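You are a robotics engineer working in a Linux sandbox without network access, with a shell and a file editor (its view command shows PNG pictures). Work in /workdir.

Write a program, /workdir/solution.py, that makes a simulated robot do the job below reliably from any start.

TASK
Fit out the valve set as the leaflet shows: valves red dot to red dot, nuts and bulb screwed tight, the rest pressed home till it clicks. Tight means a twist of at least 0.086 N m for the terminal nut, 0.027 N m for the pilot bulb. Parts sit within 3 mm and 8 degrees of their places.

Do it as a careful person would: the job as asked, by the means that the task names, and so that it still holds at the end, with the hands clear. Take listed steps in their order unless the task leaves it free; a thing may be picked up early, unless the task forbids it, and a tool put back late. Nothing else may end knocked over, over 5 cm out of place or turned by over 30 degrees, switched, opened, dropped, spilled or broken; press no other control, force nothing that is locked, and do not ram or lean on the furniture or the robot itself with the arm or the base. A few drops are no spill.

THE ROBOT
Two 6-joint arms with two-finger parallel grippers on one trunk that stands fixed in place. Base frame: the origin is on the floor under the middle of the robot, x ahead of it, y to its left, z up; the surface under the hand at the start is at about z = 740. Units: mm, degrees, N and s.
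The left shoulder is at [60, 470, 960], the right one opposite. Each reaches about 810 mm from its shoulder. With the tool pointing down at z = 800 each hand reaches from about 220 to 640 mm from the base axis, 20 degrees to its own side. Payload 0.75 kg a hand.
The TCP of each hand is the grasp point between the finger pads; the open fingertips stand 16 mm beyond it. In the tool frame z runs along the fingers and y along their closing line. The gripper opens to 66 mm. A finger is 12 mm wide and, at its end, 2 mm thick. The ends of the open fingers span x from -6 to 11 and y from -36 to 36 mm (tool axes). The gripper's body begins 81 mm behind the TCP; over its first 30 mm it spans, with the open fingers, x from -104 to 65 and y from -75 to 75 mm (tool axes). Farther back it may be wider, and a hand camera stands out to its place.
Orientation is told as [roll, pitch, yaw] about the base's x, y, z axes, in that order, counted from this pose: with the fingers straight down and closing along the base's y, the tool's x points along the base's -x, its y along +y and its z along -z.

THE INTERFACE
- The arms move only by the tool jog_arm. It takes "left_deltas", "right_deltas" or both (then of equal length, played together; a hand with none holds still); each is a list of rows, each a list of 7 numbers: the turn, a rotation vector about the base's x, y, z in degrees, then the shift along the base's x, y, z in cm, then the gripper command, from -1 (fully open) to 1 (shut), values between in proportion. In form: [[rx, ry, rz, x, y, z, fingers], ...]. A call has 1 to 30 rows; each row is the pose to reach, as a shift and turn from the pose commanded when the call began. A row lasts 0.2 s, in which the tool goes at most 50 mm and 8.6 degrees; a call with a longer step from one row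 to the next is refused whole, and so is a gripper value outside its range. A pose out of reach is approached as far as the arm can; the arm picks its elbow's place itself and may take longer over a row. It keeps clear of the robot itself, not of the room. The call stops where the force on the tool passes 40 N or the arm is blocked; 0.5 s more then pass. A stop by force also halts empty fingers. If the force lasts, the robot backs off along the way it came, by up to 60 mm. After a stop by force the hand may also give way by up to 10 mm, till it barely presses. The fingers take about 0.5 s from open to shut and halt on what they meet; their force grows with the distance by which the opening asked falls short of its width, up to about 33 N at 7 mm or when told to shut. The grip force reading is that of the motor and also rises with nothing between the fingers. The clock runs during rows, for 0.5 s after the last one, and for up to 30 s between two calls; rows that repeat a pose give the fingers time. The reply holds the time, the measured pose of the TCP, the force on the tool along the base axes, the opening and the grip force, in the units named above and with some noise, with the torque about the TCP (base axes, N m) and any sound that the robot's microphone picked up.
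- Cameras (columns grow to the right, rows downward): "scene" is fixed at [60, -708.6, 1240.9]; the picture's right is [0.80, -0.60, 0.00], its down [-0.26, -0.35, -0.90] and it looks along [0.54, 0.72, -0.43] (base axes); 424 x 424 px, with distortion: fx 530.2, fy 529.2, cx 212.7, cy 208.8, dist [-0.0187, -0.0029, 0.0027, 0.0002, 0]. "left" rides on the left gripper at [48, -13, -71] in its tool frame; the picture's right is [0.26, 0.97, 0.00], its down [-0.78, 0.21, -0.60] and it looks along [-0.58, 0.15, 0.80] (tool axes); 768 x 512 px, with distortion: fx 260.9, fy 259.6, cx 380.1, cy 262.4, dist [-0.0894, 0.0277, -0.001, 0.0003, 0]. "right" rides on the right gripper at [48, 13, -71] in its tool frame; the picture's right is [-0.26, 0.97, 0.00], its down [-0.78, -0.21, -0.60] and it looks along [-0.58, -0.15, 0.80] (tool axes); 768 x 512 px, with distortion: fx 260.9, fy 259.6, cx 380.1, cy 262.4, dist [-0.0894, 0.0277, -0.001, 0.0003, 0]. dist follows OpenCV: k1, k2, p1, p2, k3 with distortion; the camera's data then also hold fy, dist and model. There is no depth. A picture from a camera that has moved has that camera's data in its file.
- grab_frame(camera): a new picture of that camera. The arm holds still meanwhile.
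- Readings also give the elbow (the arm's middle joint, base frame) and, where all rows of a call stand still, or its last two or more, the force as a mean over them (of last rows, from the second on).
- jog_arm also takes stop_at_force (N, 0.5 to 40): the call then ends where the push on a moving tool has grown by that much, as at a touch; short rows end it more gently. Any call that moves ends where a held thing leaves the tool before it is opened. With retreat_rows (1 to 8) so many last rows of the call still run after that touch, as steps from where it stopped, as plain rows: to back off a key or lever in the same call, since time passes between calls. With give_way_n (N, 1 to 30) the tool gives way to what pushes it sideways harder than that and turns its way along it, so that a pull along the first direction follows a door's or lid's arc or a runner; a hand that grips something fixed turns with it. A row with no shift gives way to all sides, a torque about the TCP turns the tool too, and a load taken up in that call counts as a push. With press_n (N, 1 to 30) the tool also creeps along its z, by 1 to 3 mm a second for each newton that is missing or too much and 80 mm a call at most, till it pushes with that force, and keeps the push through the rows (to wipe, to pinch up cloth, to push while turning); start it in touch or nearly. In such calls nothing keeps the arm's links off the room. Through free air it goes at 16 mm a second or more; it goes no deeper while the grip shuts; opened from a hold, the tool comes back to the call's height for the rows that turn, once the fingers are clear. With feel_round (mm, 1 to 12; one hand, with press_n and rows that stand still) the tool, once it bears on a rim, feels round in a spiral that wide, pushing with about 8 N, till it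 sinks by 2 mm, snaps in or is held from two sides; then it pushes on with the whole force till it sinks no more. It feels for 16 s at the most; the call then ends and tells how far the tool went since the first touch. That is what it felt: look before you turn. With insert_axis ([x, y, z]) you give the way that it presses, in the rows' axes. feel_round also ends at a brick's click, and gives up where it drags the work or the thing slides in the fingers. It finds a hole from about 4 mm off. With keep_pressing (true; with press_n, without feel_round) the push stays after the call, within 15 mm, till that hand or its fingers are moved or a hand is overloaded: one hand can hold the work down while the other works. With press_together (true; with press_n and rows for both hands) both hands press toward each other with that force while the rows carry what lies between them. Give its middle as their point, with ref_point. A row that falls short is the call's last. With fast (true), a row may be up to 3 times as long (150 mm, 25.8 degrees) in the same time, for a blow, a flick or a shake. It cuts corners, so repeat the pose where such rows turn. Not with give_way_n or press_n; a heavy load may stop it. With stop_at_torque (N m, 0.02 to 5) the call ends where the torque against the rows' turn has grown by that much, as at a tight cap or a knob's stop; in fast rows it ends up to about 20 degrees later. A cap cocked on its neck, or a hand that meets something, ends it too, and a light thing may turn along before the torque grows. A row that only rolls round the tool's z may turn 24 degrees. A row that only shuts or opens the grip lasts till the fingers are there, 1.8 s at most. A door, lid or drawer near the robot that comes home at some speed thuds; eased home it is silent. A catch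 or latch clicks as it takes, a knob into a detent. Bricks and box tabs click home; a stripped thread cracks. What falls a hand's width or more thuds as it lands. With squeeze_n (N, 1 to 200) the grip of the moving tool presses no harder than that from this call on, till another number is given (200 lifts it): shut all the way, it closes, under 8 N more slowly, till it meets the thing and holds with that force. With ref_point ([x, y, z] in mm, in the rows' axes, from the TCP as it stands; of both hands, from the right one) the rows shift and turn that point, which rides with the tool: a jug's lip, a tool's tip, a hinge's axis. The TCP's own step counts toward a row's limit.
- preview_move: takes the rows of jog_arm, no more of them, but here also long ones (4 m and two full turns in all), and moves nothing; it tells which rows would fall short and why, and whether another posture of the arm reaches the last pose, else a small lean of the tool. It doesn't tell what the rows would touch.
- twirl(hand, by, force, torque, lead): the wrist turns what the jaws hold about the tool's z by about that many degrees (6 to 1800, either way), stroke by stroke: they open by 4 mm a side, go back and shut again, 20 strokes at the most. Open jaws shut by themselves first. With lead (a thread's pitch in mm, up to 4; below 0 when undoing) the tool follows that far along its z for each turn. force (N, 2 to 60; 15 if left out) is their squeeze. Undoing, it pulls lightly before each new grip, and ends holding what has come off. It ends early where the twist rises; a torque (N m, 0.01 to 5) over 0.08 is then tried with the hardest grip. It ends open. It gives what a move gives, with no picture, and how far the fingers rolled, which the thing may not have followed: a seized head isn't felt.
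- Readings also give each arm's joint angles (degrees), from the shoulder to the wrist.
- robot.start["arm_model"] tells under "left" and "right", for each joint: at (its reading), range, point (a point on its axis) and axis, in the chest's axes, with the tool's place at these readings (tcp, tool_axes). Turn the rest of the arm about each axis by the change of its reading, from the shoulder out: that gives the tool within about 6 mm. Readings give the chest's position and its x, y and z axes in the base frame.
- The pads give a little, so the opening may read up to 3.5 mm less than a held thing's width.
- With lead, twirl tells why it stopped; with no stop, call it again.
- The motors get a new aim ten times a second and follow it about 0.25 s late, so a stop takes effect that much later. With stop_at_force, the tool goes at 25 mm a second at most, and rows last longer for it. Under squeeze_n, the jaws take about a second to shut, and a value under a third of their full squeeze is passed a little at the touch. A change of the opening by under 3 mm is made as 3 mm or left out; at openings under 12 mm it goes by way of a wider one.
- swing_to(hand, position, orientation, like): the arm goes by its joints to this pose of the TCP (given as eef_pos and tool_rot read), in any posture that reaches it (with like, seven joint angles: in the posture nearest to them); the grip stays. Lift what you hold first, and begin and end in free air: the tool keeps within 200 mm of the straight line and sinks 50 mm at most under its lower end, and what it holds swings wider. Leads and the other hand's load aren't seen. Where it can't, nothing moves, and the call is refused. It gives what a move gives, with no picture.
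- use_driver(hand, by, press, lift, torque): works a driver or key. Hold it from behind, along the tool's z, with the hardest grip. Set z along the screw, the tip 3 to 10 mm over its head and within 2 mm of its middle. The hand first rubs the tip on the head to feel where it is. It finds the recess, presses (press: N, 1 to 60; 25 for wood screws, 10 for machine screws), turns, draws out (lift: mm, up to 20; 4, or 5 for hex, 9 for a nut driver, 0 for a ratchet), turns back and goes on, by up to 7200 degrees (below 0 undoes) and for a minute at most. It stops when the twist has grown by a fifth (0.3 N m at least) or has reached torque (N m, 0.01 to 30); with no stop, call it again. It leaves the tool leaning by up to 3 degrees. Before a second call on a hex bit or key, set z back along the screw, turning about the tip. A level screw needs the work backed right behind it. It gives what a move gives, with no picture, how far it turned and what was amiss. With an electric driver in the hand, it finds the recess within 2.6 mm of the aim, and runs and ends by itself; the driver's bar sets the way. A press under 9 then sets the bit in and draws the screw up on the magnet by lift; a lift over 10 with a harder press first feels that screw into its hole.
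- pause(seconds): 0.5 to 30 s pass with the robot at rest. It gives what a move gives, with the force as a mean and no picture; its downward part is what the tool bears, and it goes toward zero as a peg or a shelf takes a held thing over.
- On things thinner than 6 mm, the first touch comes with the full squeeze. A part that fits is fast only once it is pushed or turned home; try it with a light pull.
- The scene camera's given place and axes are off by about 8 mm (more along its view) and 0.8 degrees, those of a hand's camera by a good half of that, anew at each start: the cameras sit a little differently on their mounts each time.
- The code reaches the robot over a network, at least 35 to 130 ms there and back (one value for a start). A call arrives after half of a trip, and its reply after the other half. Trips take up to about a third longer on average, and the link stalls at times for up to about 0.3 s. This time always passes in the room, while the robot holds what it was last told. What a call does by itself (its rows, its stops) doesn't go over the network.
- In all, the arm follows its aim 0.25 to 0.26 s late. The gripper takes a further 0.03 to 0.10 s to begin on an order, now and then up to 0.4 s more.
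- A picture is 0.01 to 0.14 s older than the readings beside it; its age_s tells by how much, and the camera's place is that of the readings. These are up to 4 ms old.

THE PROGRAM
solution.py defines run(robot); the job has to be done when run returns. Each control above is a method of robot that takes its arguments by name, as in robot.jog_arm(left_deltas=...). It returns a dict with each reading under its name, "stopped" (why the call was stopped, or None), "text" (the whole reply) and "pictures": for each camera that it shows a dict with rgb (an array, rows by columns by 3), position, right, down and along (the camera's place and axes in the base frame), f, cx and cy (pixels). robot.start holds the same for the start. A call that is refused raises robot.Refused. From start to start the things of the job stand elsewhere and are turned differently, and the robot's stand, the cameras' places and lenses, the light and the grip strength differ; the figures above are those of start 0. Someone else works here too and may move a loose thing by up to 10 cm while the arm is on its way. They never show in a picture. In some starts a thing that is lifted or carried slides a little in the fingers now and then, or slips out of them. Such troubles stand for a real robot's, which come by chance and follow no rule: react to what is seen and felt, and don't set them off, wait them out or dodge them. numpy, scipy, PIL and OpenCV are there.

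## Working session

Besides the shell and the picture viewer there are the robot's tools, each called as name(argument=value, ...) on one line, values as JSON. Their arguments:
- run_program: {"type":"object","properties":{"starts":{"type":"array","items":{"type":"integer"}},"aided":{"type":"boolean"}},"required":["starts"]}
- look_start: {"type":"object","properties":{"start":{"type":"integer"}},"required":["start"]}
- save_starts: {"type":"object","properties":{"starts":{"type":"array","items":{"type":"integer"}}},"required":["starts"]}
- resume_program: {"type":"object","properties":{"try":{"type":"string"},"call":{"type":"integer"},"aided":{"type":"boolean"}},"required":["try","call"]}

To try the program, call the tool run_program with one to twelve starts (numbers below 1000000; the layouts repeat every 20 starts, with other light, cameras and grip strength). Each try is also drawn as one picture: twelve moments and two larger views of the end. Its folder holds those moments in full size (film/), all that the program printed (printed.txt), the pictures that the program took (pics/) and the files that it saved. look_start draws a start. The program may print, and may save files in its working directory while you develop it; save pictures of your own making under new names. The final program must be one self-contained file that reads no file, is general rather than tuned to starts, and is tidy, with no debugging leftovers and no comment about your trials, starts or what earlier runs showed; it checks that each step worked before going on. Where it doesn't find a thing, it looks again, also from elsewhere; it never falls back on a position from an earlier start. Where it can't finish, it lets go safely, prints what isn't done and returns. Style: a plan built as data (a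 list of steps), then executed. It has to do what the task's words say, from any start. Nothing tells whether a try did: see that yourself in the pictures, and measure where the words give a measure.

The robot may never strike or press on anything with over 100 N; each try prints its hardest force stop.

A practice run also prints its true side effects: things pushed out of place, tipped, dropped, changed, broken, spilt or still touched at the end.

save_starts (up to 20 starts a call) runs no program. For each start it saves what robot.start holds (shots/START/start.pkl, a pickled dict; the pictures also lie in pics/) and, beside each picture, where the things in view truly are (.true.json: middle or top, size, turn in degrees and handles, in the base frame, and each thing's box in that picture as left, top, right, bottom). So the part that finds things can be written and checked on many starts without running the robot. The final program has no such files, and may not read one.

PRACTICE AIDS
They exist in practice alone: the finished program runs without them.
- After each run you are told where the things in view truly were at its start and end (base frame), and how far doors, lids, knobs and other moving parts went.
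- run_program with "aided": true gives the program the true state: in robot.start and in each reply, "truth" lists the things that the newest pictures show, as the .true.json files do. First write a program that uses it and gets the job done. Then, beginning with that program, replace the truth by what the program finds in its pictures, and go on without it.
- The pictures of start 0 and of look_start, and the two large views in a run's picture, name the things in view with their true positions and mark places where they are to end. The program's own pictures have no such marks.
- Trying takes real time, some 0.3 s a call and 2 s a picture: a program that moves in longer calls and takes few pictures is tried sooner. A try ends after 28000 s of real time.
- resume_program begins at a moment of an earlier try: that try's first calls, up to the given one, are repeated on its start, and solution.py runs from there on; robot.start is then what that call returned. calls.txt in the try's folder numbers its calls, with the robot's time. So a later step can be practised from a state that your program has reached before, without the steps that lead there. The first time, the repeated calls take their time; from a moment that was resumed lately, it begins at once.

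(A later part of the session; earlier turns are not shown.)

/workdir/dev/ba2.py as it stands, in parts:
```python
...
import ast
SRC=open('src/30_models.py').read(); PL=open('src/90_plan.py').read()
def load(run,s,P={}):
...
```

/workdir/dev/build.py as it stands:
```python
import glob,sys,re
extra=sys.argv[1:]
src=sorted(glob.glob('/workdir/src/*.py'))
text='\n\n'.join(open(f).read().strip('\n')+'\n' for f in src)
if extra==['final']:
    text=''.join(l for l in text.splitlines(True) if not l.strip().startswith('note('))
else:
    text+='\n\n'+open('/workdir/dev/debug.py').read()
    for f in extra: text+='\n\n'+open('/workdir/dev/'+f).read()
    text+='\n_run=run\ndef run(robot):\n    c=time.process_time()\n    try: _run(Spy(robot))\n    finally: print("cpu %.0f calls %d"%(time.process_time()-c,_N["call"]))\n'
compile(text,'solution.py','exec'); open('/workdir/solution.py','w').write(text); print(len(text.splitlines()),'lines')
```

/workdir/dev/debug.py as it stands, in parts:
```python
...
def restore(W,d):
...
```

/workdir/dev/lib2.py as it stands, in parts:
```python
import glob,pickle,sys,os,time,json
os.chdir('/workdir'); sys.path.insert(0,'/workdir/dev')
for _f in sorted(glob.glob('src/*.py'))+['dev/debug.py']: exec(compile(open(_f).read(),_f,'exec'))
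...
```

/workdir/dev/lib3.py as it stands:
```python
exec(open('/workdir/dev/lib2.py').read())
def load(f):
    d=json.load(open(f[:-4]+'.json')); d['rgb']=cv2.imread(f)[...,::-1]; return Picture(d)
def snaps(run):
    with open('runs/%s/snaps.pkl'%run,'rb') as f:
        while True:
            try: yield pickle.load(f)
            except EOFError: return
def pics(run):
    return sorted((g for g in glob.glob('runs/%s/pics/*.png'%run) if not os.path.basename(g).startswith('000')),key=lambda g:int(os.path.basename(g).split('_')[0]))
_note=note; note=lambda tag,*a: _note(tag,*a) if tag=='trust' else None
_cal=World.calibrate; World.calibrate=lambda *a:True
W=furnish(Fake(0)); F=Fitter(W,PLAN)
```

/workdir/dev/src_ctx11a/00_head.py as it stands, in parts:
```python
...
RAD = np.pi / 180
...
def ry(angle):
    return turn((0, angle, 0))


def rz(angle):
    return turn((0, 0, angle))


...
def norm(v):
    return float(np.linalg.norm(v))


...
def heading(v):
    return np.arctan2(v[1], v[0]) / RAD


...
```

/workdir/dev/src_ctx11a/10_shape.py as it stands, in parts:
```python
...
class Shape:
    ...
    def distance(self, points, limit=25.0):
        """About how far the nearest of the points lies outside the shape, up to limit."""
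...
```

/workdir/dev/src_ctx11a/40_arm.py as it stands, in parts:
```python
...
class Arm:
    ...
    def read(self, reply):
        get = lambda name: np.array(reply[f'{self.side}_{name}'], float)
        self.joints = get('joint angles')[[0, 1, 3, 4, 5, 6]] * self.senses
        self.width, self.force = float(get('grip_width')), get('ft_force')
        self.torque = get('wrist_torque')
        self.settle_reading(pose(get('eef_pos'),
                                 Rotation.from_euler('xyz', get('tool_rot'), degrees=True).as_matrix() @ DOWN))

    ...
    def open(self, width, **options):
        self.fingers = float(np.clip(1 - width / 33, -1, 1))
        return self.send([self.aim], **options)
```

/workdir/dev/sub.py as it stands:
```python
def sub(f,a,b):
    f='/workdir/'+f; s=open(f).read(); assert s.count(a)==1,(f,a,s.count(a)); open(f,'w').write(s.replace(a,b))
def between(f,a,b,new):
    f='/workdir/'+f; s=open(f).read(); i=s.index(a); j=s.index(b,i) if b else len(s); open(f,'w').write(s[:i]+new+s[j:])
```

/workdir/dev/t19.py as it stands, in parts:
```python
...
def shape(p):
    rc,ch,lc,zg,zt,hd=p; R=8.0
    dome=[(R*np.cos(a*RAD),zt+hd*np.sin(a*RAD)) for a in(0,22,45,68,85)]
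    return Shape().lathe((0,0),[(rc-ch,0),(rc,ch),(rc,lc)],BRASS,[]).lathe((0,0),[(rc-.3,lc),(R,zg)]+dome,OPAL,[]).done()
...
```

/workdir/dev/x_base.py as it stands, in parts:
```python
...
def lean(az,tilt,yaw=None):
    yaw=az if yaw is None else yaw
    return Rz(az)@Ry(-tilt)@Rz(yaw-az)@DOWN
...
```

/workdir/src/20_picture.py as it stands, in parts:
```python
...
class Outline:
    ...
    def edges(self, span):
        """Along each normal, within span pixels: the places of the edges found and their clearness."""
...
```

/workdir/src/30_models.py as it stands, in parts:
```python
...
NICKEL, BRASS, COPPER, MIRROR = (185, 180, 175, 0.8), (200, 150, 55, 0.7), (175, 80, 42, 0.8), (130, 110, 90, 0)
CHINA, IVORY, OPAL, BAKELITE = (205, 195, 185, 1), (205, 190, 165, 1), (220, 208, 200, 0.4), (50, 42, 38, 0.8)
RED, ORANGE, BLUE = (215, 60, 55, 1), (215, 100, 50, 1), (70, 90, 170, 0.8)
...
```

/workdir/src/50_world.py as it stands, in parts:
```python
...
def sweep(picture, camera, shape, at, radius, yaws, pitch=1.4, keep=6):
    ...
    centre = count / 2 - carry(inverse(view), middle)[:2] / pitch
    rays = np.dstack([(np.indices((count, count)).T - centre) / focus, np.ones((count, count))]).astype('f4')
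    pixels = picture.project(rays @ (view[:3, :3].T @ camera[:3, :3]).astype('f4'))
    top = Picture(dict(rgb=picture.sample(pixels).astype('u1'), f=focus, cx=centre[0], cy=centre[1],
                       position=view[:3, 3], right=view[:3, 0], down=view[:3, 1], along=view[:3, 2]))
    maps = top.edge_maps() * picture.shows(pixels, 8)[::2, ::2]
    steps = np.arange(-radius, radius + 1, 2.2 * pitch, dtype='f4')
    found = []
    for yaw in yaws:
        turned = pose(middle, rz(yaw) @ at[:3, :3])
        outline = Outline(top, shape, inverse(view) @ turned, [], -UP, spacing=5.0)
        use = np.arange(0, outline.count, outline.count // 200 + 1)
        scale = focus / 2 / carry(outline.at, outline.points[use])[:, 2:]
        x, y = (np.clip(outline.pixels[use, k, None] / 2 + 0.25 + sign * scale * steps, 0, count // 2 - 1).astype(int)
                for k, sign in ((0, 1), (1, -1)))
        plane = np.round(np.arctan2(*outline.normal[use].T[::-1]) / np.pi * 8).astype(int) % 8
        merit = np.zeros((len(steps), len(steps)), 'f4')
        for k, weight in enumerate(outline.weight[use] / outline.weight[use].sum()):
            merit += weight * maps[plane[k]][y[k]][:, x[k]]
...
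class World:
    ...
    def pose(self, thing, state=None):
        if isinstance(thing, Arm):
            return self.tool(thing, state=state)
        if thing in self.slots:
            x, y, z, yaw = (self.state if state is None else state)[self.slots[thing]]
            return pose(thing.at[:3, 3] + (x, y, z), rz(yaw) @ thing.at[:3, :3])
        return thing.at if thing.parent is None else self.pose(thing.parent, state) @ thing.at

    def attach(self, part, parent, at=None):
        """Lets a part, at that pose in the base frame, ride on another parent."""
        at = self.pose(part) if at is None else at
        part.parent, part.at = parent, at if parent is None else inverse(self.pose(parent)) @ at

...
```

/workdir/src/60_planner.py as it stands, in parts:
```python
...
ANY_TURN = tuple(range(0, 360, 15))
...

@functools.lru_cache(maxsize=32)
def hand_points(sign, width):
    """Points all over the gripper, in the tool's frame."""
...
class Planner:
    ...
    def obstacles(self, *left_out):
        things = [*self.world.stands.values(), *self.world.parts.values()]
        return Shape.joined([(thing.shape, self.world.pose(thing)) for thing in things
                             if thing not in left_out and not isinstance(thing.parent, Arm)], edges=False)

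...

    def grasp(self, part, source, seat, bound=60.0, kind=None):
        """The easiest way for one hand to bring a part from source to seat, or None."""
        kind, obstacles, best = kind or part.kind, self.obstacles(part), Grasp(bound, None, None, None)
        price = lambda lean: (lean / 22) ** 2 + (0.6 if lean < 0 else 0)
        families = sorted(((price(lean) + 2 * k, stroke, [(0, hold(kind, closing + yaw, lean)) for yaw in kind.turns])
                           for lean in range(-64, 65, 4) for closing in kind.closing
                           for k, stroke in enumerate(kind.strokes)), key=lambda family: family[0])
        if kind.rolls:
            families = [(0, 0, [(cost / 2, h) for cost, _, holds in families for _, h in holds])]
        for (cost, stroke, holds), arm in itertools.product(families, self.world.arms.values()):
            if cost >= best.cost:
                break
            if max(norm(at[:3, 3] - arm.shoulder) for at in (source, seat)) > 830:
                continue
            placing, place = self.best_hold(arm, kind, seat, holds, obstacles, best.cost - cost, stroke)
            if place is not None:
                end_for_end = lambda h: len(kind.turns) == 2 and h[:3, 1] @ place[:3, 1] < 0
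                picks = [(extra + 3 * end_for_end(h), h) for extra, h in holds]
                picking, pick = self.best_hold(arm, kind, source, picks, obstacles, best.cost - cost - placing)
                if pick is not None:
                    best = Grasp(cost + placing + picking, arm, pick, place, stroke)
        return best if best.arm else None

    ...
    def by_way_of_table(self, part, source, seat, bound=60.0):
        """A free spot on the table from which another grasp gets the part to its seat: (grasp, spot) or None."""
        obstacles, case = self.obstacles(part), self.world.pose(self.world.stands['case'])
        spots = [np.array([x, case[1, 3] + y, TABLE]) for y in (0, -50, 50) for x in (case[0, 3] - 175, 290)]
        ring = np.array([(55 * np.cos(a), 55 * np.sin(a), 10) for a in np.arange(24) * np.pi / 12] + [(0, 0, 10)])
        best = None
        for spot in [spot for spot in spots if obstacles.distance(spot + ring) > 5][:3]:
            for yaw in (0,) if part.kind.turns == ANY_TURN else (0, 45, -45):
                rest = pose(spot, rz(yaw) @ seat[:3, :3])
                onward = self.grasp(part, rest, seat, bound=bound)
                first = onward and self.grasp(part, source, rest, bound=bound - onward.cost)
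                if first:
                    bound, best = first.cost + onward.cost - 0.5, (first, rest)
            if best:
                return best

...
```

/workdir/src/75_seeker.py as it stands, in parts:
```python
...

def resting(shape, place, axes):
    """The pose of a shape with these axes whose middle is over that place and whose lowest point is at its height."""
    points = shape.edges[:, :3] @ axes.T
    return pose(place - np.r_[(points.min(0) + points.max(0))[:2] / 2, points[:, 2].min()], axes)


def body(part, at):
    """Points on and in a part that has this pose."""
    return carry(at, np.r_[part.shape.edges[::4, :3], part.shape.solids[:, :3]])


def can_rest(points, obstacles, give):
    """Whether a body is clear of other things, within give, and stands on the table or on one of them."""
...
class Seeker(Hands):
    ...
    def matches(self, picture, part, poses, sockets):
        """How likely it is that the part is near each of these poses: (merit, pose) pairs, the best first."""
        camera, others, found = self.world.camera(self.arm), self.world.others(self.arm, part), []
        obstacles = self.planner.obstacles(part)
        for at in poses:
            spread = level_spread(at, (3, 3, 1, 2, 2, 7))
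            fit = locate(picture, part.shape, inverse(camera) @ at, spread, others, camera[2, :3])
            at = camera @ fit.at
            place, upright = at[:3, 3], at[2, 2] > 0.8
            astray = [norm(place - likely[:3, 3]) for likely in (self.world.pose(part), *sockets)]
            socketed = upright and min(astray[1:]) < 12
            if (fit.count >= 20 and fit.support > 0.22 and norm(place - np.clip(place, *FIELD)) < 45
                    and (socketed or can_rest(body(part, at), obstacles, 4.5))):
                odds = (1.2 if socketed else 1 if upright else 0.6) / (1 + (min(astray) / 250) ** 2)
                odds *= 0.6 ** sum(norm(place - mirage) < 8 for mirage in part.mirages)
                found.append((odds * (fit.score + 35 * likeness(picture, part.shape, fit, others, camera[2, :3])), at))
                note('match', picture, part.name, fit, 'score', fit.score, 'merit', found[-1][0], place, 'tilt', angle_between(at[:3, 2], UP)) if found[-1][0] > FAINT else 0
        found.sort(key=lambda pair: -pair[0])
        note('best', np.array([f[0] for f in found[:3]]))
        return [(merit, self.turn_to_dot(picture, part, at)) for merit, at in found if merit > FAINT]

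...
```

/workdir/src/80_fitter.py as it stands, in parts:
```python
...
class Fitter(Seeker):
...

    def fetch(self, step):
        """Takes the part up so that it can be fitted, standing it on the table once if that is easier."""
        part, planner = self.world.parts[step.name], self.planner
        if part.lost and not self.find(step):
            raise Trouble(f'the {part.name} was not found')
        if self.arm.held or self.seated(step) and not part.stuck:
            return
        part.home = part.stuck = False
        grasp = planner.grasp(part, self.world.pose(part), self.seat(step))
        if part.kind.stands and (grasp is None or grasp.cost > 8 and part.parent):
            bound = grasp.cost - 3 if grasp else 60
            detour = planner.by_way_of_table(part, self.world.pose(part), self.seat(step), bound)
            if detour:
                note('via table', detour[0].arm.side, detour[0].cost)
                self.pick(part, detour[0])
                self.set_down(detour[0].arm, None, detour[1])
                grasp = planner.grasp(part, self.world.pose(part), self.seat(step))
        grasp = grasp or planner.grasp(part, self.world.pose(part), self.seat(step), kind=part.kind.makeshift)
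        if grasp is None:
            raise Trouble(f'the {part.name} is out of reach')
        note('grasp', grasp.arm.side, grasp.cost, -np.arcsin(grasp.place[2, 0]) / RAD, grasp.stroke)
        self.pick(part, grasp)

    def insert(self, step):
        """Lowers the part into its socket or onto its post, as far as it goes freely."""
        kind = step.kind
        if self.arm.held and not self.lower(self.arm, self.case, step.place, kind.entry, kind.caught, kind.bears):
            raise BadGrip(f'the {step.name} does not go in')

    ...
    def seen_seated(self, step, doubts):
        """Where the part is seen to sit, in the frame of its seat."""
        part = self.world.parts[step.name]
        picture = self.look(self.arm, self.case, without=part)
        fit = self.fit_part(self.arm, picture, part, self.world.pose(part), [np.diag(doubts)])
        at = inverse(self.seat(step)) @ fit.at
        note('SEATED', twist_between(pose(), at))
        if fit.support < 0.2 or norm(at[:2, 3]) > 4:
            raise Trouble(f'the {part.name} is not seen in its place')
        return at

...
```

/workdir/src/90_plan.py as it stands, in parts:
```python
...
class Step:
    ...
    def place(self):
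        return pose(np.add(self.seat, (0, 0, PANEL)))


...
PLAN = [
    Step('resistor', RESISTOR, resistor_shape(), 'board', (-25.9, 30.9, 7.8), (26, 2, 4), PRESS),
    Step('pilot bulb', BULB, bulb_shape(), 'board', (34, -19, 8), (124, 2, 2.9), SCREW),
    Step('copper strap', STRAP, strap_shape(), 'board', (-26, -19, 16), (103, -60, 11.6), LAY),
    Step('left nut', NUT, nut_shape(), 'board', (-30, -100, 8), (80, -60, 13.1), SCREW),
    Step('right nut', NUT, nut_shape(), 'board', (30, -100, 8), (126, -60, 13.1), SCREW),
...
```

View /workdir/v.png

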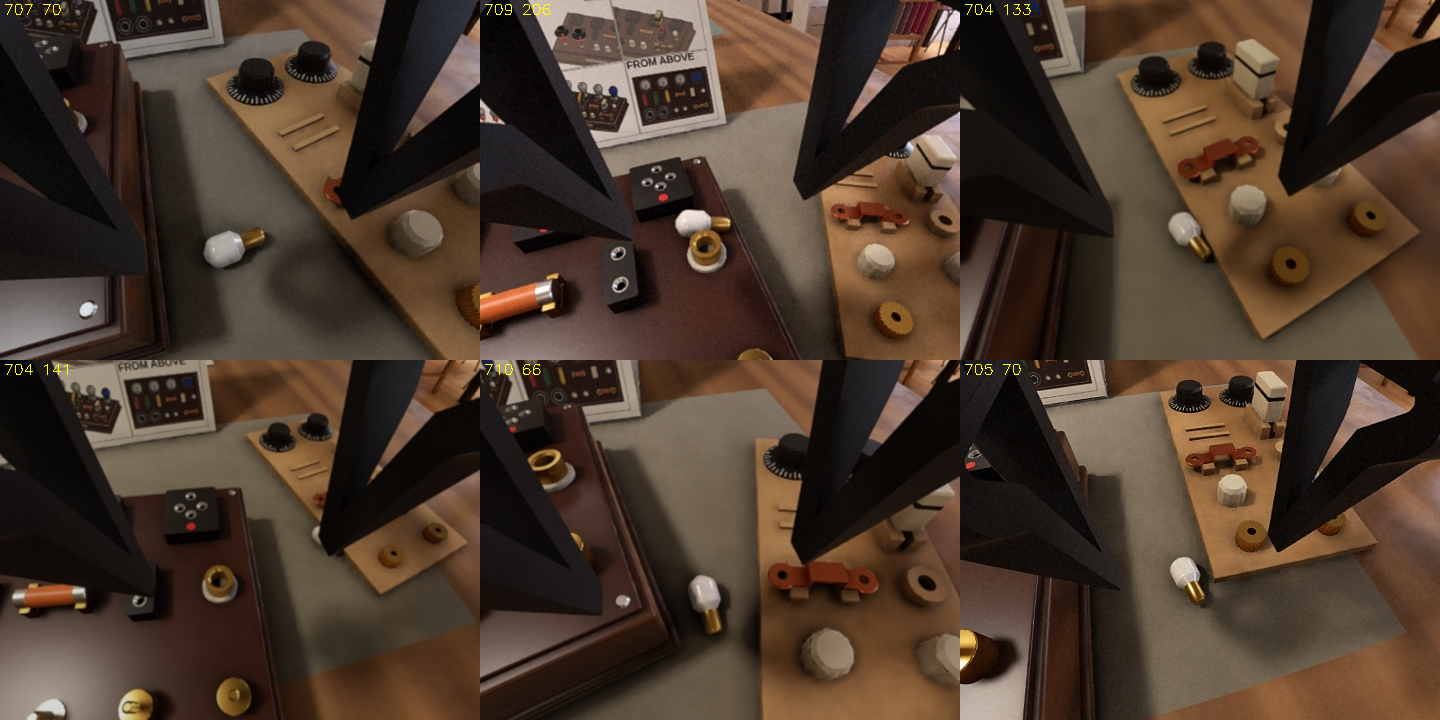

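```bash
cd /workdir; python - <<'E'
import sys; sys.path.insert(0,'/workdir/dev')
from sub import *
sub('src/30_models.py','(220, 208, 200, 0.4)','(220, 208, 200, 0.5)')
sub('src/75_seeker.py','''def resting(shape, place, axes):
    """The pose of a shape with these axes whose middle is over that place and whose lowest point is at its height."""
    points = shape.edges[:, :3] @ axes.T
    return pose(place - np.r_[(points.min(0) + points.max(0))[:2] / 2, points[:, 2].min()], axes)


''','')
sub('src/60_planner.py','''@functools.lru_cache(maxsize=32)
def hand_points''','''def resting(shape, place, axes):
    """The pose of a shape with these axes whose middle is over that place and whose lowest point is at its height."""
    points = shape.edges[:, :3] @ axes.T
    return pose(place - np.r_[(points.min(0) + points.max(0))[:2] / 2, points[:, 2].min()], axes)


def toppled(part, at):
    return at[2, 2] < 0.5 and not part.kind.rolls


@functools.lru_cache(maxsize=32)
def hand_points''')
sub('src/75_seeker.py','''            place, upright = at[:3, 3], at[2, 2] > 0.8
            astray = [norm(place - likely[:3, 3]) for likely in (self.world.pose(part), *sockets)]
            socketed = upright and min(astray[1:]) < 12
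''','''            place, upright = at[:3, 3], at[2, 2] > 0.8
            astray = [norm(place - likely[:3, 3]) for likely in (self.world.pose(part), *sockets)]
            socketed = upright and any(norm(place - s[:3, 3]) < 12 and place[2] > s[2, 3] - 3.5 for s in sockets)
''')
sub('src/75_seeker.py','''                odds = (1.2 if socketed else 1 if upright else 0.6) / (1 + (min(astray) / 250) ** 2)
''','''                odds = 1.2 if socketed else 1 if part.kind.rolls or upright == part.kind.stands else 0.6
                odds /= 1 + (min(astray) / 250) ** 2
''')
sub('src/80_fitter.py','''        if fit.support < 0.2 or norm(at[:2, 3]) > 4:''','''        if fit.support < 0.2 or norm(at[:2, 3]) > 4 or at[2, 3] < -3.5:''')
sub('src/60_planner.py','''    def grasp(self, part, source, seat, bound=60.0, kind=None):''','''    def grasp(self, part, source, seat, bound=60.0, kind=None, steepest=64):''')
sub('src/60_planner.py','''for lean in range(-64, 65, 4) for closing''','''for lean in range(-steepest, steepest + 1, 4) for closing''')
sub('src/60_planner.py','''        best = None
        for spot in [spot for spot in spots if obstacles.distance(spot + ring) > 5][:3]:
            for yaw in (0,) if part.kind.turns == ANY_TURN else (0, 45, -45):
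                rest = pose(spot, rz(yaw) @ seat[:3, :3])
                onward = self.grasp(part, rest, seat, bound=bound)
                first = onward and self.grasp(part, source, rest, bound=bound - onward.cost)
''','''        best, lying = None, toppled(part, source)
        kind, steepest = (part.kind.makeshift, 96) if lying else (part.kind, 64)
        for spot in [spot for spot in spots if obstacles.distance(spot + ring) > 5][:3]:
            if lying:
                rests = [resting(part.shape, spot, rz(yaw) @ source[:3, :3]) for yaw in range(0, 360, 45)]
            else:
                rests = [pose(spot, rz(yaw) @ seat[:3, :3]) for yaw in (0, 45, -45)[:1 if kind.turns[2:] else 3]]
            for rest in rests:
                onward = self.grasp(part, rest, seat, bound, kind)
                first = onward and self.grasp(part, source, rest, bound - onward.cost, kind, steepest)
''')
sub('src/60_planner.py','''for yaw in (0, 45, -45)[:1 if kind.turns[2:] else 3]]''','''for yaw in yaws]''')
sub('src/60_planner.py','''        kind, steepest = (part.kind.makeshift, 96) if lying else (part.kind, 64)
''','''        kind, steepest = (part.kind.makeshift, 96) if lying else (part.kind, 64)
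        yaws = range(0, 360, 45) if lying else (0,) if kind.turns == ANY_TURN else (0, 45, -45)
''')
sub('src/60_planner.py','''            if lying:
                rests = [resting(part.shape, spot, rz(yaw) @ source[:3, :3]) for yaw in range(0, 360, 45)]
            else:
                rests = [pose(spot, rz(yaw) @ seat[:3, :3]) for yaw in yaws]
            for rest in rests:
''','''            for yaw in yaws:
                rest = resting(part.shape, spot, rz(yaw) @ (source if lying else seat)[:3, :3])
''')
sub('src/80_fitter.py','''        grasp = planner.grasp(part, self.world.pose(part), self.seat(step))
        if part.kind.stands and (grasp is None or grasp.cost > 8 and part.parent):
            bound = grasp.cost - 3 if grasp else 60
            detour = planner.by_way_of_table(part, self.world.pose(part), self.seat(step), bound)
''','''        grasp, source = self.grasp_for(step), self.world.pose(part)
        if (part.kind.stands or toppled(part, source)) and (grasp is None or grasp.cost > 8 and part.parent):
            detour = self.planner.by_way_of_table(part, source, self.seat(step), grasp.cost - 3 if grasp else 60)
''')
sub('src/80_fitter.py','''                grasp = planner.grasp(part, self.world.pose(part), self.seat(step))
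        grasp = grasp or planner.grasp(part, self.world.pose(part), self.seat(step), kind=part.kind.makeshift)
''','''                grasp = self.grasp_for(step)
''')
sub('src/80_fitter.py','''    def fetch(self, step):
        """Takes the part up so that it can be fitted, standing it on the table once if that is easier."""
        part, planner = self.world.parts[step.name], self.planner
''','''    def grasp_for(self, step):
        part = self.world.parts[step.name]
        source, seat = self.world.pose(part), self.seat(step)
        proper = not toppled(part, source) and self.planner.grasp(part, source, seat)
        return proper or self.planner.grasp(part, source, seat, kind=part.kind.makeshift)

    def fetch(self, step):
        """Takes the part up so that it can be fitted, setting it on the table once if that is easier."""
        part = self.world.parts[step.name]
''')
E
sed -n '/def by_way_of_table/,/def within_reach/p' src/60_planner.py; sed -n '/def grasp_for/,/def insert/p' src/80_fitter.py
python - <<'E'
exec(open('/workdir/dev/lib2.py').read())
for st in PLAN:
    if st.kind.stands: print(st.name, resting(st.shape,np.zeros(3),np.eye(3))[:3,3])
E
```

```text
    def by_way_of_table(self, part, source, seat, bound=60.0):
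        """A free spot on the table from which another grasp gets the part to its seat: (grasp, spot) or None."""
        obstacles, case = self.obstacles(part), self.world.pose(self.world.stands['case'])
        spots = [np.array([x, case[1, 3] + y, TABLE]) for y in (0, -50, 50) for x in (case[0, 3] - 175, 290)]
        ring = np.array([(55 * np.cos(a), 55 * np.sin(a), 10) for a in np.arange(24) * np.pi / 12] + [(0, 0, 10)])
        best, lying = None, toppled(part, source)
        kind, steepest = (part.kind.makeshift, 96) if lying else (part.kind, 64)
        yaws = range(0, 360, 45) if lying else (0,) if kind.turns == ANY_TURN else (0, 45, -45)
        for spot in [spot for spot in spots if obstacles.distance(spot + ring) > 5][:3]:
            for yaw in yaws:
                rest = resting(part.shape, spot, rz(yaw) @ (source if lying else seat)[:3, :3])
                onward = self.grasp(part, rest, seat, bound, kind)
                first = onward and self.grasp(part, source, rest, bound - onward.cost, kind, steepest)
                if first:
                    bound, best = first.cost + onward.cost - 0.5, (first, rest)
            if best:
                return best

    def within_reach(self, arm, tool, pivot):
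    def grasp_for(self, step):
        part = self.world.parts[step.name]
        source, seat = self.world.pose(part), self.seat(step)
        proper = not toppled(part, source) and self.planner.grasp(part, source, seat)
        return proper or self.planner.grasp(part, source, seat, kind=part.kind.makeshift)

    def fetch(self, step):
        """Takes the part up so that it can be fitted, setting it on the table once if that is easier."""
        part = self.world.parts[step.name]
        if part.lost and not self.find(step):
            raise Trouble(f'the {part.name} was not found')
        if self.arm.held or self.seated(step) and not part.stuck:
            return
        part.home = part.stuck = False
        grasp, source = self.grasp_for(step), self.world.pose(part)
        if (part.kind.stands or toppled(part, source)) and (grasp is None or grasp.cost > 8 and part.parent):
            detour = self.planner.by_way_of_table(part, source, self.seat(step), grasp.cost - 3 if grasp else 60)
            if detour:
                note('via table', detour[0].arm.side, detour[0].cost)
                self.pick(part, detour[0])
                self.set_down(detour[0].arm, None, detour[1])
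                grasp = self.grasp_for(step)
        if grasp is None:
            raise Trouble(f'the {part.name} is out of reach')
        note('grasp', grasp.arm.side, grasp.cost, -np.arcsin(grasp.place[2, 0]) / RAD, grasp.stroke)
        self.pick(part, grasp)

    def insert(self, step):
copper strap [ 0.02  0.   -1.6 ]
left nut [ 0.02 -0.    0.  ]
right nut [ 0.02 -0.    0.  ]
left knob [0.02 0.   0.  ]
right knob [0.02 0.   0.  ]
left wheel [0.01 0.   0.  ]
right wheel [0.01 0.   0.  ]
third valve [0.01 0.   0.  ]
second valve [0.01 0.   0.  ]
blue valve [0.01 0.   0.  ]
first valve [0.01 0.   0.  ]
```

```bash
cd /workdir; python - <<'E'
import sys; sys.path.insert(0,'/workdir/dev')
from sub import *
sub('src/80_fitter.py','''    def grasp_for(self, step):
        part = self.world.parts[step.name]
        source, seat = self.world.pose(part), self.seat(step)
        proper = not toppled(part, source) and self.planner.grasp(part, source, seat)
        return proper or self.planner.grasp(part, source, seat, kind=part.kind.makeshift)

''','')
sub('src/80_fitter.py','''        grasp, source = self.grasp_for(step), self.world.pose(part)
        if (part.kind.stands or toppled(part, source)) and (grasp is None or grasp.cost > 8 and part.parent):
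''','''        source = self.world.pose(part)
        lying = toppled(part, source)
        plan = lambda kind: self.planner.grasp(part, self.world.pose(part), self.seat(step), kind=kind)
        grasp = None if lying else plan(part.kind)
        if (part.kind.stands or lying) and (grasp is None or grasp.cost > 8 and part.parent):
''')
sub('src/80_fitter.py','''                grasp = self.grasp_for(step)
''','''                grasp = None if lying else plan(part.kind)
        grasp = grasp or plan(part.kind.makeshift)
''')
sub('src/60_planner.py','''                rest = resting(part.shape, spot, rz(yaw) @ (source if lying else seat)[:3, :3])
''','''                axes = rz(yaw) @ (source if lying else seat)[:3, :3]
                rest = resting(part.shape, spot, axes) if lying else pose(spot, axes)
''')
E
sed -n '/def fetch/,/def insert/p' src/80_fitter.py
```

```text
    def fetch(self, step):
        """Takes the part up so that it can be fitted, setting it on the table once if that is easier."""
        part = self.world.parts[step.name]
        if part.lost and not self.find(step):
            raise Trouble(f'the {part.name} was not found')
        if self.arm.held or self.seated(step) and not part.stuck:
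            return
        part.home = part.stuck = False
        source = self.world.pose(part)
        lying = toppled(part, source)
        plan = lambda kind: self.planner.grasp(part, self.world.pose(part), self.seat(step), kind=kind)
        grasp = None if lying else plan(part.kind)
        if (part.kind.stands or lying) and (grasp is None or grasp.cost > 8 and part.parent):
            detour = self.planner.by_way_of_table(part, source, self.seat(step), grasp.cost - 3 if grasp else 60)
            if detour:
                note('via table', detour[0].arm.side, detour[0].cost)
                self.pick(part, detour[0])
                self.set_down(detour[0].arm, None, detour[1])
                grasp = None if lying else plan(part.kind)
        grasp = grasp or plan(part.kind.makeshift)
        if grasp is None:
            raise Trouble(f'the {part.name} is out of reach')
        note('grasp', grasp.arm.side, grasp.cost, -np.arcsin(grasp.place[2, 0]) / RAD, grasp.stroke)
        self.pick(part, grasp)

    def insert(self, step):
```

```bash
cd /workdir; python - <<'E'
import sys; sys.path.insert(0,'/workdir/dev')
from sub import *
sub('src/80_fitter.py','''        source = self.world.pose(part)
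        lying = toppled(part, source)
        plan = lambda kind: self.planner.grasp(part, self.world.pose(part), self.seat(step), kind=kind)
        grasp = None if lying else plan(part.kind)
        if (part.kind.stands or lying) and (grasp is None or grasp.cost > 8 and part.parent):
''','''        source = self.world.pose(part)
        plan = lambda kind: self.planner.grasp(part, self.world.pose(part), self.seat(step), kind=kind)
        kind = part.kind.makeshift if toppled(part, source) else part.kind
        grasp = plan(kind)
        if (kind.stands or toppled(part, source)) and (grasp is None or grasp.cost > 8 and part.parent):
''')
sub('src/80_fitter.py','''                grasp = None if lying else plan(part.kind)
''','''                grasp = plan(kind)
''')
E
cat > dev/t44.py <<'E'
exec(open('/workdir/dev/lib3.py').read())
import re
for run,place,head in (('039_start707',(507.8,-200.9,747.8),110),('039_start709',(515.6,-140.3,801.6),90),('039_start704',(499.4,-242,747.1),25),('039_start710',(480,-190,747.5),0)):
    restore(W,pickle.load(open('runs/%s/step_pilot bulb.pkl'%run,'rb'))); st=PLAN[1]; p=W.parts[st.name]
    src=pose(place,rz(head)@ry(88)); W.attach(p,None,src)
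    t=time.time(); g=F.planner.grasp(p,src,F.seat(st),kind=p.kind.makeshift); t1=time.time()
    d=F.planner.by_way_of_table(p,src,F.seat(st)); lean=lambda g:-np.arcsin(g.place[2,0])/RAD
    print(run,g and (g.arm.side,g.cost,lean(g)),d and (d[0].arm.side,d[0].cost,lean(d[0]),d[1][:3,3],heading(d[1][:,2])),'%.1f %.1f'%(t1-t,time.time()-t1))
    if d:
        g=F.planner.grasp(p,d[1],F.seat(st),kind=p.kind.makeshift); print('   onward',g.arm.side,g.cost,lean(g))
E
python dev/t44.py
```

```text
039_start707 None ('right', np.float64(15.015363988158688), np.float64(-76.0), array([402.34,  16.14, 747.39]), np.float64(-160.00000000000003)) 0.4 6.4
   onward right 7.69485698694916 -36.0
039_start709 None None 0.5 41.4
039_start704 None None 0.2 34.1
039_start710 None ('right', np.float64(19.809982458088665), np.float64(-76.0), array([374.97,  10.29, 747.39]), np.float64(-135.0)) 0.3 9.5
   onward right 7.362246427741566 -36.0
```

```bash
cd /workdir; python - <<'E'
import sys; sys.path.insert(0,'/workdir/dev')
from sub import *
sub('src/60_planner.py','''        for spot in [spot for spot in spots if obstacles.distance(spot + ring) > 5][:3]:
''','''        if lying and not self.grasp(part, source, source, 2 * bound, kind, steepest):
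            return None
        for spot in [spot for spot in spots if obstacles.distance(spot + ring) > 5][:3]:
''')
E
python dev/t44.py; python dev/build.py x_lie.py
```

```text
039_start707 None ('right', np.float64(15.015363988158688), np.float64(-76.0), array([402.34,  16.14, 747.39]), np.float64(-160.00000000000003)) 0.5 6.9
   onward right 7.69485698694916 -36.0
039_start709 None None 0.5 0.7
039_start704 None None 0.3 0.3
039_start710 None ('right', np.float64(19.809982458088665), np.float64(-76.0), array([374.97,  10.29, 747.39]), np.float64(-135.0)) 0.2 10.4
   onward right 7.362246427741566 -36.0
2242 lines
```

run_program(starts=[707,722,704,705,709,710])

```text
start 707: the program ran to its end; ended at 287 s after 161 calls; force stops 0; side effects: none; picture: runs/040_start707/film.png
truly, at the start (base frame, mm): valve set case middle [562.0, 6.0, 777.0], turned -89.0 degrees; copper strap middle [523.0, -273.0, 760.0], turned -75.0 degrees; silvered valve middle [541.0, 248.0, 791.0], turned -66.0 degrees; silvered valve middle [658.0, 301.0, 791.0], turned -66.0 degrees; silvered valve middle [483.0, 222.0, 791.0], turned -66.0 degrees; blue valve middle [599.0, 275.0, 791.0], turned -66.0 degrees; red coil middle [615.0, 345.0, 787.0], turned -66.0 degrees; green coil middle [478.0, 284.0, 787.0], turned -66.0 degrees; yellow coil middle [546.0, 314.0, 787.0], turned -66.0 degrees; plug-in condenser middle [586.0, -316.0, 773.0], turned -75.0 degrees; resistor cartridge middle [571.0, -260.0, 754.0], turned -75.0 degrees; tuning wheel middle [632.0, -239.0, 758.0], turned -75.0 degrees; tuning wheel middle [647.0, -297.0, 758.0], turned -75.0 degrees; small knob middle [483.0, -279.0, 756.0], turned -75.0 degrees; small knob middle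 [499.0, -337.0, 756.0], turned -75.0 degrees; terminal nut middle [444.0, -290.0, 753.0], turned -75.0 degrees
truly, at the end (base frame, mm): valve set case middle [562.0, 6.0, 777.0], turned -89.0 degrees; copper strap middle [522.0, -272.0, 760.0], turned -75.0 degrees; silvered valve middle [541.0, 248.0, 791.0], turned -66.0 degrees; silvered valve middle [658.0, 301.0, 791.0], turned -66.0 degrees; silvered valve middle [483.0, 222.0, 791.0], turned -66.0 degrees; blue valve middle [599.0, 275.0, 791.0], turned -66.0 degrees; red coil middle [615.0, 345.0, 787.0], turned -66.0 degrees; green coil middle [478.0, 284.0, 787.0], turned -66.0 degrees; yellow coil middle [546.0, 314.0, 787.0], turned -66.0 degrees; plug-in condenser middle [585.0, -315.0, 773.0], turned -75.0 degrees; resistor cartridge middle [564.0, -20.0, 802.0], turned -89.0 degrees; tuning wheel middle [631.0, -239.0, 758.0], turned -75.0 degrees; tuning wheel middle [646.0, -297.0, 758.0], turned -75.0 degrees; small knob middle [482.0, -278.0, 756.0], turned -75.0 degrees; small knob middle [498.0, -337.0, 756.0], turned -75.0 degrees; terminal nut middle [443.0, -289.0, 753.0], turned -75.0 degrees
dropped at [ 550. -176.  790.] over 740.0
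pilot bulb: dropped on purpose
   at call 60
bulb home True
cpu 39 calls 161

start 722: the program ran to its end; ended at 205 s after 136 calls; force stops 0; side effects: none; picture: runs/040_start722/film.png
truly, at the start (base frame, mm): valve set case middle [502.0, -97.0, 777.0], turned -95.0 degrees; copper strap middle [537.0, -328.0, 760.0], turned -86.0 degrees; silvered valve middle [467.0, 165.0, 791.0], turned -106.0 degrees; silvered valve middle [590.0, 129.0, 791.0], turned -106.0 degrees; silvered valve middle [406.0, 183.0, 791.0], turned -106.0 degrees; blue valve middle [529.0, 147.0, 791.0], turned -106.0 degrees; red coil middle [586.0, 190.0, 787.0], turned -106.0 degrees; green coil middle [442.0, 232.0, 787.0], turned -106.0 degrees; yellow coil middle [514.0, 211.0, 787.0], turned -106.0 degrees; plug-in condenser middle [591.0, -381.0, 773.0], turned -86.0 degrees; resistor cartridge middle [586.0, -324.0, 754.0], turned -86.0 degrees; tuning wheel middle [650.0, -315.0, 758.0], turned -86.0 degrees; tuning wheel middle [655.0, -375.0, 758.0], turned -86.0 degrees; small knob middle [497.0, -327.0, 756.0], turned -86.0 degrees; small knob middle [501.0, -386.0, 756.0], turned -86.0 degrees; terminal nut middle [456.0, -330.0, 753.0], turned -86.0 degrees
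truly, at the end (base frame, mm): valve set case middle [502.0, -97.0, 777.0], turned -95.0 degrees; copper strap middle [534.0, -329.0, 760.0], turned -86.0 degrees; silvered valve middle [467.0, 165.0, 791.0], turned -106.0 degrees; silvered valve middle [590.0, 129.0, 791.0], turned -106.0 degrees; silvered valve middle [406.0, 183.0, 791.0], turned -106.0 degrees; blue valve middle [529.0, 147.0, 791.0], turned -106.0 degrees; red coil middle [586.0, 190.0, 787.0], turned -106.0 degrees; green coil middle [442.0, 232.0, 787.0], turned -106.0 degrees; yellow coil middle [514.0, 211.0, 787.0], turned -106.0 degrees; plug-in condenser middle [588.0, -383.0, 773.0], turned -86.0 degrees; resistor cartridge middle [502.0, -123.0, 802.0], turned -95.0 degrees; tuning wheel middle [647.0, -316.0, 758.0], turned -86.0 degrees; tuning wheel middle [652.0, -376.0, 758.0], turned -86.0 degrees; small knob middle [494.0, -328.0, 756.0], turned -86.0 degrees; small knob middle [498.0, -387.0, 756.0], turned -85.0 degrees; terminal nut middle [453.0, -331.0, 753.0], turned -86.0 degrees
dropped at [ 488. -410.  790.] over 748.0
pilot bulb: dropped on purpose
   at call 60
pilot bulb: the pilot bulb is out of reach
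   at call 69
pilot bulb: the pilot bulb is out of reach
   at call 77
pilot bulb: the pilot bulb is out of reach
   at call 85
pilot bulb: the pilot bulb is out of reach
   at call 93
pilot bulb: the pilot bulb is out of reach
   at call 101
pilot bulb: the pilot bulb is out of reach
   at call 109
pilot bulb: the pilot bulb is out of reach
   at call 117
pilot bulb: the pilot bulb is out of reach
   at call 125
pilot bulb: the pilot bulb is out of reach
   at call 133
FAILED pilot bulb the pilot bulb is out of reach
cpu 82 calls 136

start 704: the program ran to its end; ended at 325 s after 222 calls; force stops 0; side effects: none; picture: runs/040_start704/film.png
truly, at the start (base frame, mm): valve set case middle [483.0, -4.0, 777.0], turned -97.0 degrees; copper strap middle [559.0, -269.0, 760.0], turned -78.0 degrees; silvered valve middle [527.0, 233.0, 791.0], turned -74.0 degrees; silvered valve middle [650.0, 269.0, 791.0], turned -74.0 degrees; silvered valve middle [466.0, 215.0, 791.0], turned -74.0 degrees; blue valve middle [589.0, 251.0, 791.0], turned -74.0 degrees; red coil middle [614.0, 319.0, 787.0], turned -74.0 degrees; green coil middle [470.0, 277.0, 787.0], turned -74.0 degrees; yellow coil middle [542.0, 298.0, 787.0], turned -74.0 degrees; plug-in condenser middle [620.0, -315.0, 773.0], turned -78.0 degrees; resistor cartridge middle [608.0, -258.0, 754.0], turned -78.0 degrees; tuning wheel middle [670.0, -241.0, 758.0], turned -78.0 degrees; tuning wheel middle [682.0, -300.0, 758.0], turned -78.0 degrees; small knob middle [519.0, -273.0, 756.0], turned -78.0 degrees; small knob middle [532.0, -332.0, 756.0], turned -78.0 degrees; terminal nut middle [479.0, -281.0, 753.0], turned -78.0 degrees
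truly, at the end (base frame, mm): valve set case middle [483.0, -4.0, 777.0], turned -97.0 degrees; copper strap middle [558.0, -269.0, 760.0], turned -78.0 degrees; silvered valve middle [527.0, 233.0, 791.0], turned -74.0 degrees; silvered valve middle [650.0, 269.0, 791.0], turned -74.0 degrees; silvered valve middle [466.0, 215.0, 791.0], turned -74.0 degrees; blue valve middle [589.0, 251.0, 791.0], turned -74.0 degrees; red coil middle [614.0, 319.0, 787.0], turned -74.0 degrees; green coil middle [470.0, 277.0, 787.0], turned -74.0 degrees; yellow coil middle [542.0, 298.0, 787.0], turned -74.0 degrees; plug-in condenser middle [619.0, -315.0, 773.0], turned -78.0 degrees; resistor cartridge middle [481.0, -30.0, 802.0], turned -97.0 degrees; tuning wheel middle [669.0, -242.0, 758.0], turned -78.0 degrees; tuning wheel middle [681.0, -300.0, 758.0], turned -78.0 degrees; small knob middle [518.0, -273.0, 756.0], turned -78.0 degrees; small knob middle [530.0, -332.0, 756.0], turned -78.0 degrees; terminal nut middle [478.0, -281.0, 753.0], turned -78.0 degrees
dropped at [ 473. -191.  790.] over 740.0
pilot bulb: dropped on purpose
   at call 61
pilot bulb: the fingers did not get down beside the pilot bulb
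   at call 99
pilot bulb: the fingers did not get down beside the pilot bulb
   at call 114
pilot bulb: the fingers did not get down beside the pilot bulb
   at call 129
pilot bulb: the fingers did not get down beside the pilot bulb
   at call 144
pilot bulb: the fingers did not get down beside the pilot bulb
   at call 159
pilot bulb: the fingers did not get down beside the pilot bulb
   at call 174
pilot bulb: the fingers did not get down beside the pilot bulb
   at call 189
pilot bulb: the fingers did not get down beside the pilot bulb
   at call 204
pilot bulb: the fingers did not get down beside the pilot bulb
   at call 219
FAILED pilot bulb the fingers did not get down beside the pilot bulb
cpu 87 calls 222

start 705: the program ran to its end; ended at 202 s after 137 calls; force stops 0; side effects: none; picture: runs/040_start705/film.png
truly, at the start (base frame, mm): valve set case middle [501.0, 2.0, 777.0], turned -90.0 degrees; copper strap middle [574.0, -264.0, 760.0], turned -92.0 degrees; silvered valve middle [464.0, 279.0, 791.0], turned -111.0 degrees; silvered valve middle [584.0, 234.0, 791.0], turned -111.0 degrees; silvered valve middle [404.0, 302.0, 791.0], turned -111.0 degrees; blue valve middle [524.0, 257.0, 791.0], turned -111.0 degrees; red coil middle [585.0, 296.0, 787.0], turned -111.0 degrees; green coil middle [445.0, 349.0, 787.0], turned -111.0 degrees; yellow coil middle [515.0, 322.0, 787.0], turned -111.0 degrees; plug-in condenser middle [622.0, -324.0, 773.0], turned -92.0 degrees; resistor cartridge middle [623.0, -266.0, 754.0], turned -92.0 degrees; tuning wheel middle [688.0, -264.0, 758.0], turned -92.0 degrees; tuning wheel middle [686.0, -324.0, 758.0], turned -92.0 degrees; small knob middle [534.0, -259.0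, 756.0], turned -92.0 degrees; small knob middle [532.0, -319.0, 756.0], turned -92.0 degrees; terminal nut middle [493.0, -258.0, 753.0], turned -92.0 degrees
truly, at the end (base frame, mm): valve set case middle [501.0, 2.0, 777.0], turned -90.0 degrees; copper strap middle [573.0, -264.0, 760.0], turned -92.0 degrees; silvered valve middle [464.0, 279.0, 791.0], turned -111.0 degrees; silvered valve middle [584.0, 234.0, 791.0], turned -111.0 degrees; silvered valve middle [404.0, 302.0, 791.0], turned -111.0 degrees; blue valve middle [524.0, 257.0, 791.0], turned -111.0 degrees; red coil middle [585.0, 296.0, 787.0], turned -111.0 degrees; green coil middle [445.0, 349.0, 787.0], turned -111.0 degrees; yellow coil middle [515.0, 322.0, 787.0], turned -111.0 degrees; plug-in condenser middle [622.0, -324.0, 773.0], turned -92.0 degrees; resistor cartridge middle [503.0, -23.0, 802.0], turned -90.0 degrees; tuning wheel middle [688.0, -264.0, 758.0], turned -92.0 degrees; tuning wheel middle [686.0, -324.0, 758.0], turned -92.0 degrees; small knob middle [534.0, -259.0, 756.0], turned -92.0 degrees; small knob middle [532.0, -319.0, 756.0], turned -92.0 degrees; terminal nut middle [493.0, -258.0, 753.0], turned -92.0 degrees
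dropped at [ 548. -179.  790.] over 740.0
pilot bulb: dropped on purpose
   at call 61
pilot bulb: the pilot bulb is out of reach
   at call 70
pilot bulb: the pilot bulb is out of reach
   at call 78
pilot bulb: the pilot bulb is out of reach
   at call 86
pilot bulb: the pilot bulb is out of reach
   at call 94
pilot bulb: the pilot bulb is out of reach
   at call 102
pilot bulb: the pilot bulb is out of reach
   at call 110
pilot bulb: the pilot bulb is out of reach
   at call 118
pilot bulb: the pilot bulb is out of reach
   at call 126
pilot bulb: the pilot bulb is out of reach
   at call 134
FAILED pilot bulb the pilot bulb is out of reach
cpu 73 calls 137

start 709: the program ran to its end; ended at 206 s after 133 calls; force stops 0; side effects: none; picture: runs/040_start709/film.png
truly, at the start (base frame, mm): valve set case middle [498.0, -2.0, 777.0], turned -87.0 degrees; copper strap middle [526.0, -263.0, 760.0], turned -114.0 degrees; silvered valve middle [492.0, 274.0, 791.0], turned -99.0 degrees; silvered valve middle [618.0, 253.0, 791.0], turned -99.0 degrees; silvered valve middle [428.0, 284.0, 791.0], turned -99.0 degrees; blue valve middle [555.0, 263.0, 791.0], turned -99.0 degrees; red coil middle [606.0, 314.0, 787.0], turned -99.0 degrees; green coil middle [458.0, 338.0, 787.0], turned -99.0 degrees; yellow coil middle [532.0, 326.0, 787.0], turned -99.0 degrees; plug-in condenser middle [548.0, -337.0, 773.0], turned -114.0 degrees; resistor cartridge middle [571.0, -283.0, 754.0], turned -114.0 degrees; tuning wheel middle [632.0, -306.0, 758.0], turned -114.0 degrees; tuning wheel middle [607.0, -361.0, 758.0], turned -114.0 degrees; small knob middle [491.0, -243.0, 756.0], turned -114.0 degrees; small knob middle [467.0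, -298.0, 756.0], turned -114.0 degrees; terminal nut middle [454.0, -226.0, 753.0], turned -114.0 degrees
truly, at the end (base frame, mm): valve set case middle [498.0, -2.0, 777.0], turned -87.0 degrees; copper strap middle [525.0, -263.0, 760.0], turned -114.0 degrees; silvered valve middle [492.0, 274.0, 791.0], turned -99.0 degrees; silvered valve middle [618.0, 253.0, 791.0], turned -99.0 degrees; silvered valve middle [428.0, 284.0, 791.0], turned -99.0 degrees; blue valve middle [555.0, 263.0, 791.0], turned -99.0 degrees; red coil middle [606.0, 314.0, 787.0], turned -99.0 degrees; green coil middle [458.0, 338.0, 787.0], turned -99.0 degrees; yellow coil middle [532.0, 326.0, 787.0], turned -99.0 degrees; plug-in condenser middle [547.0, -336.0, 773.0], turned -114.0 degrees; resistor cartridge middle [501.0, -27.0, 802.0], turned -87.0 degrees; tuning wheel middle [631.0, -306.0, 758.0], turned -114.0 degrees; tuning wheel middle [606.0, -361.0, 758.0], turned -114.0 degrees; small knob middle [490.0, -242.0, 756.0], turned -115.0 degrees; small knob middle [465.0, -298.0, 756.0], turned -114.0 degrees; terminal nut middle [453.0, -226.0, 753.0], turned -114.0 degrees
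dropped at [ 507. -267.  790.] over 748.0
pilot bulb: dropped on purpose
   at call 57
pilot bulb: the pilot bulb is out of reach
   at call 66
pilot bulb: the pilot bulb is out of reach
   at call 74
pilot bulb: the pilot bulb is out of reach
   at call 82
pilot bulb: the pilot bulb is out of reach
   at call 90
pilot bulb: the pilot bulb is out of reach
   at call 98
pilot bulb: the pilot bulb is out of reach
   at call 106
pilot bulb: the pilot bulb is out of reach
   at call 114
pilot bulb: the pilot bulb is out of reach
   at call 122
pilot bulb: the pilot bulb is out of reach
   at call 130
FAILED pilot bulb the pilot bulb is out of reach
cpu 93 calls 133

start 710: the program ran to its end; ended at 353 s after 234 calls; force stops 0; side effects: none; picture: runs/040_start710/film.png
truly, at the start (base frame, mm): valve set case middle [533.0, -1.0, 777.0], turned -79.0 degrees; copper strap middle [479.0, -254.0, 760.0], turned -110.0 degrees; silvered valve middle [458.0, 261.0, 791.0], turned -90.0 degrees; silvered valve middle [586.0, 260.0, 791.0], turned -90.0 degrees; silvered valve middle [394.0, 261.0, 791.0], turned -90.0 degrees; blue valve middle [522.0, 261.0, 791.0], turned -90.0 degrees; red coil middle [565.0, 318.0, 787.0], turned -90.0 degrees; green coil middle [415.0, 319.0, 787.0], turned -90.0 degrees; yellow coil middle [490.0, 319.0, 787.0], turned -90.0 degrees; plug-in condenser middle [507.0, -326.0, 773.0], turned -110.0 degrees; resistor cartridge middle [526.0, -271.0, 754.0], turned -110.0 degrees; tuning wheel middle [588.0, -289.0, 758.0], turned -110.0 degrees; tuning wheel middle [568.0, -345.0, 758.0], turned -110.0 degrees; small knob middle [443.0, -237.0, 756.0], turned -110.0 degrees; small knob middle [423.0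, -294.0, 756.0], turned -110.0 degrees; terminal nut middle [404.0, -223.0, 753.0], turned -110.0 degrees
truly, at the end (base frame, mm): valve set case middle [533.0, -1.0, 777.0], turned -79.0 degrees; copper strap middle [476.0, -256.0, 760.0], turned -110.0 degrees; silvered valve middle [458.0, 261.0, 791.0], turned -90.0 degrees; silvered valve middle [586.0, 260.0, 791.0], turned -90.0 degrees; silvered valve middle [394.0, 261.0, 791.0], turned -90.0 degrees; blue valve middle [522.0, 261.0, 791.0], turned -90.0 degrees; red coil middle [565.0, 318.0, 787.0], turned -90.0 degrees; green coil middle [415.0, 319.0, 787.0], turned -90.0 degrees; yellow coil middle [490.0, 319.0, 787.0], turned -90.0 degrees; plug-in condenser middle [503.0, -328.0, 773.0], turned -110.0 degrees; resistor cartridge middle [540.0, -26.0, 802.0], turned -79.0 degrees; tuning wheel middle [585.0, -292.0, 758.0], turned -110.0 degrees; tuning wheel middle [564.0, -348.0, 758.0], turned -110.0 degrees; small knob middle [440.0, -239.0, 756.0], turned -110.0 degrees; small knob middle [419.0, -295.0, 756.0], turned -110.0 degrees; terminal nut middle [401.0, -225.0, 753.0], turned -110.0 degrees
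dropped at [ 530. -150.  814.] over 792.3
pilot bulb: dropped on purpose
   at call 60
pilot bulb: the pilot bulb is not seen in its place
   at call 166
pilot bulb: the pilot bulb is out of reach
   at call 174
pilot bulb: the pilot bulb is out of reach
   at call 182
pilot bulb: the pilot bulb is out of reach
   at call 190
pilot bulb: the pilot bulb is out of reach
   at call 198
pilot bulb: the pilot bulb is out of reach
   at call 206
pilot bulb: the pilot bulb is out of reach
   at call 214
pilot bulb: the pilot bulb is out of reach
   at call 222
pilot bulb: the pilot bulb is out of reach
   at call 230
FAILED pilot bulb the pilot bulb is out of reach
cpu 106 calls 233
```

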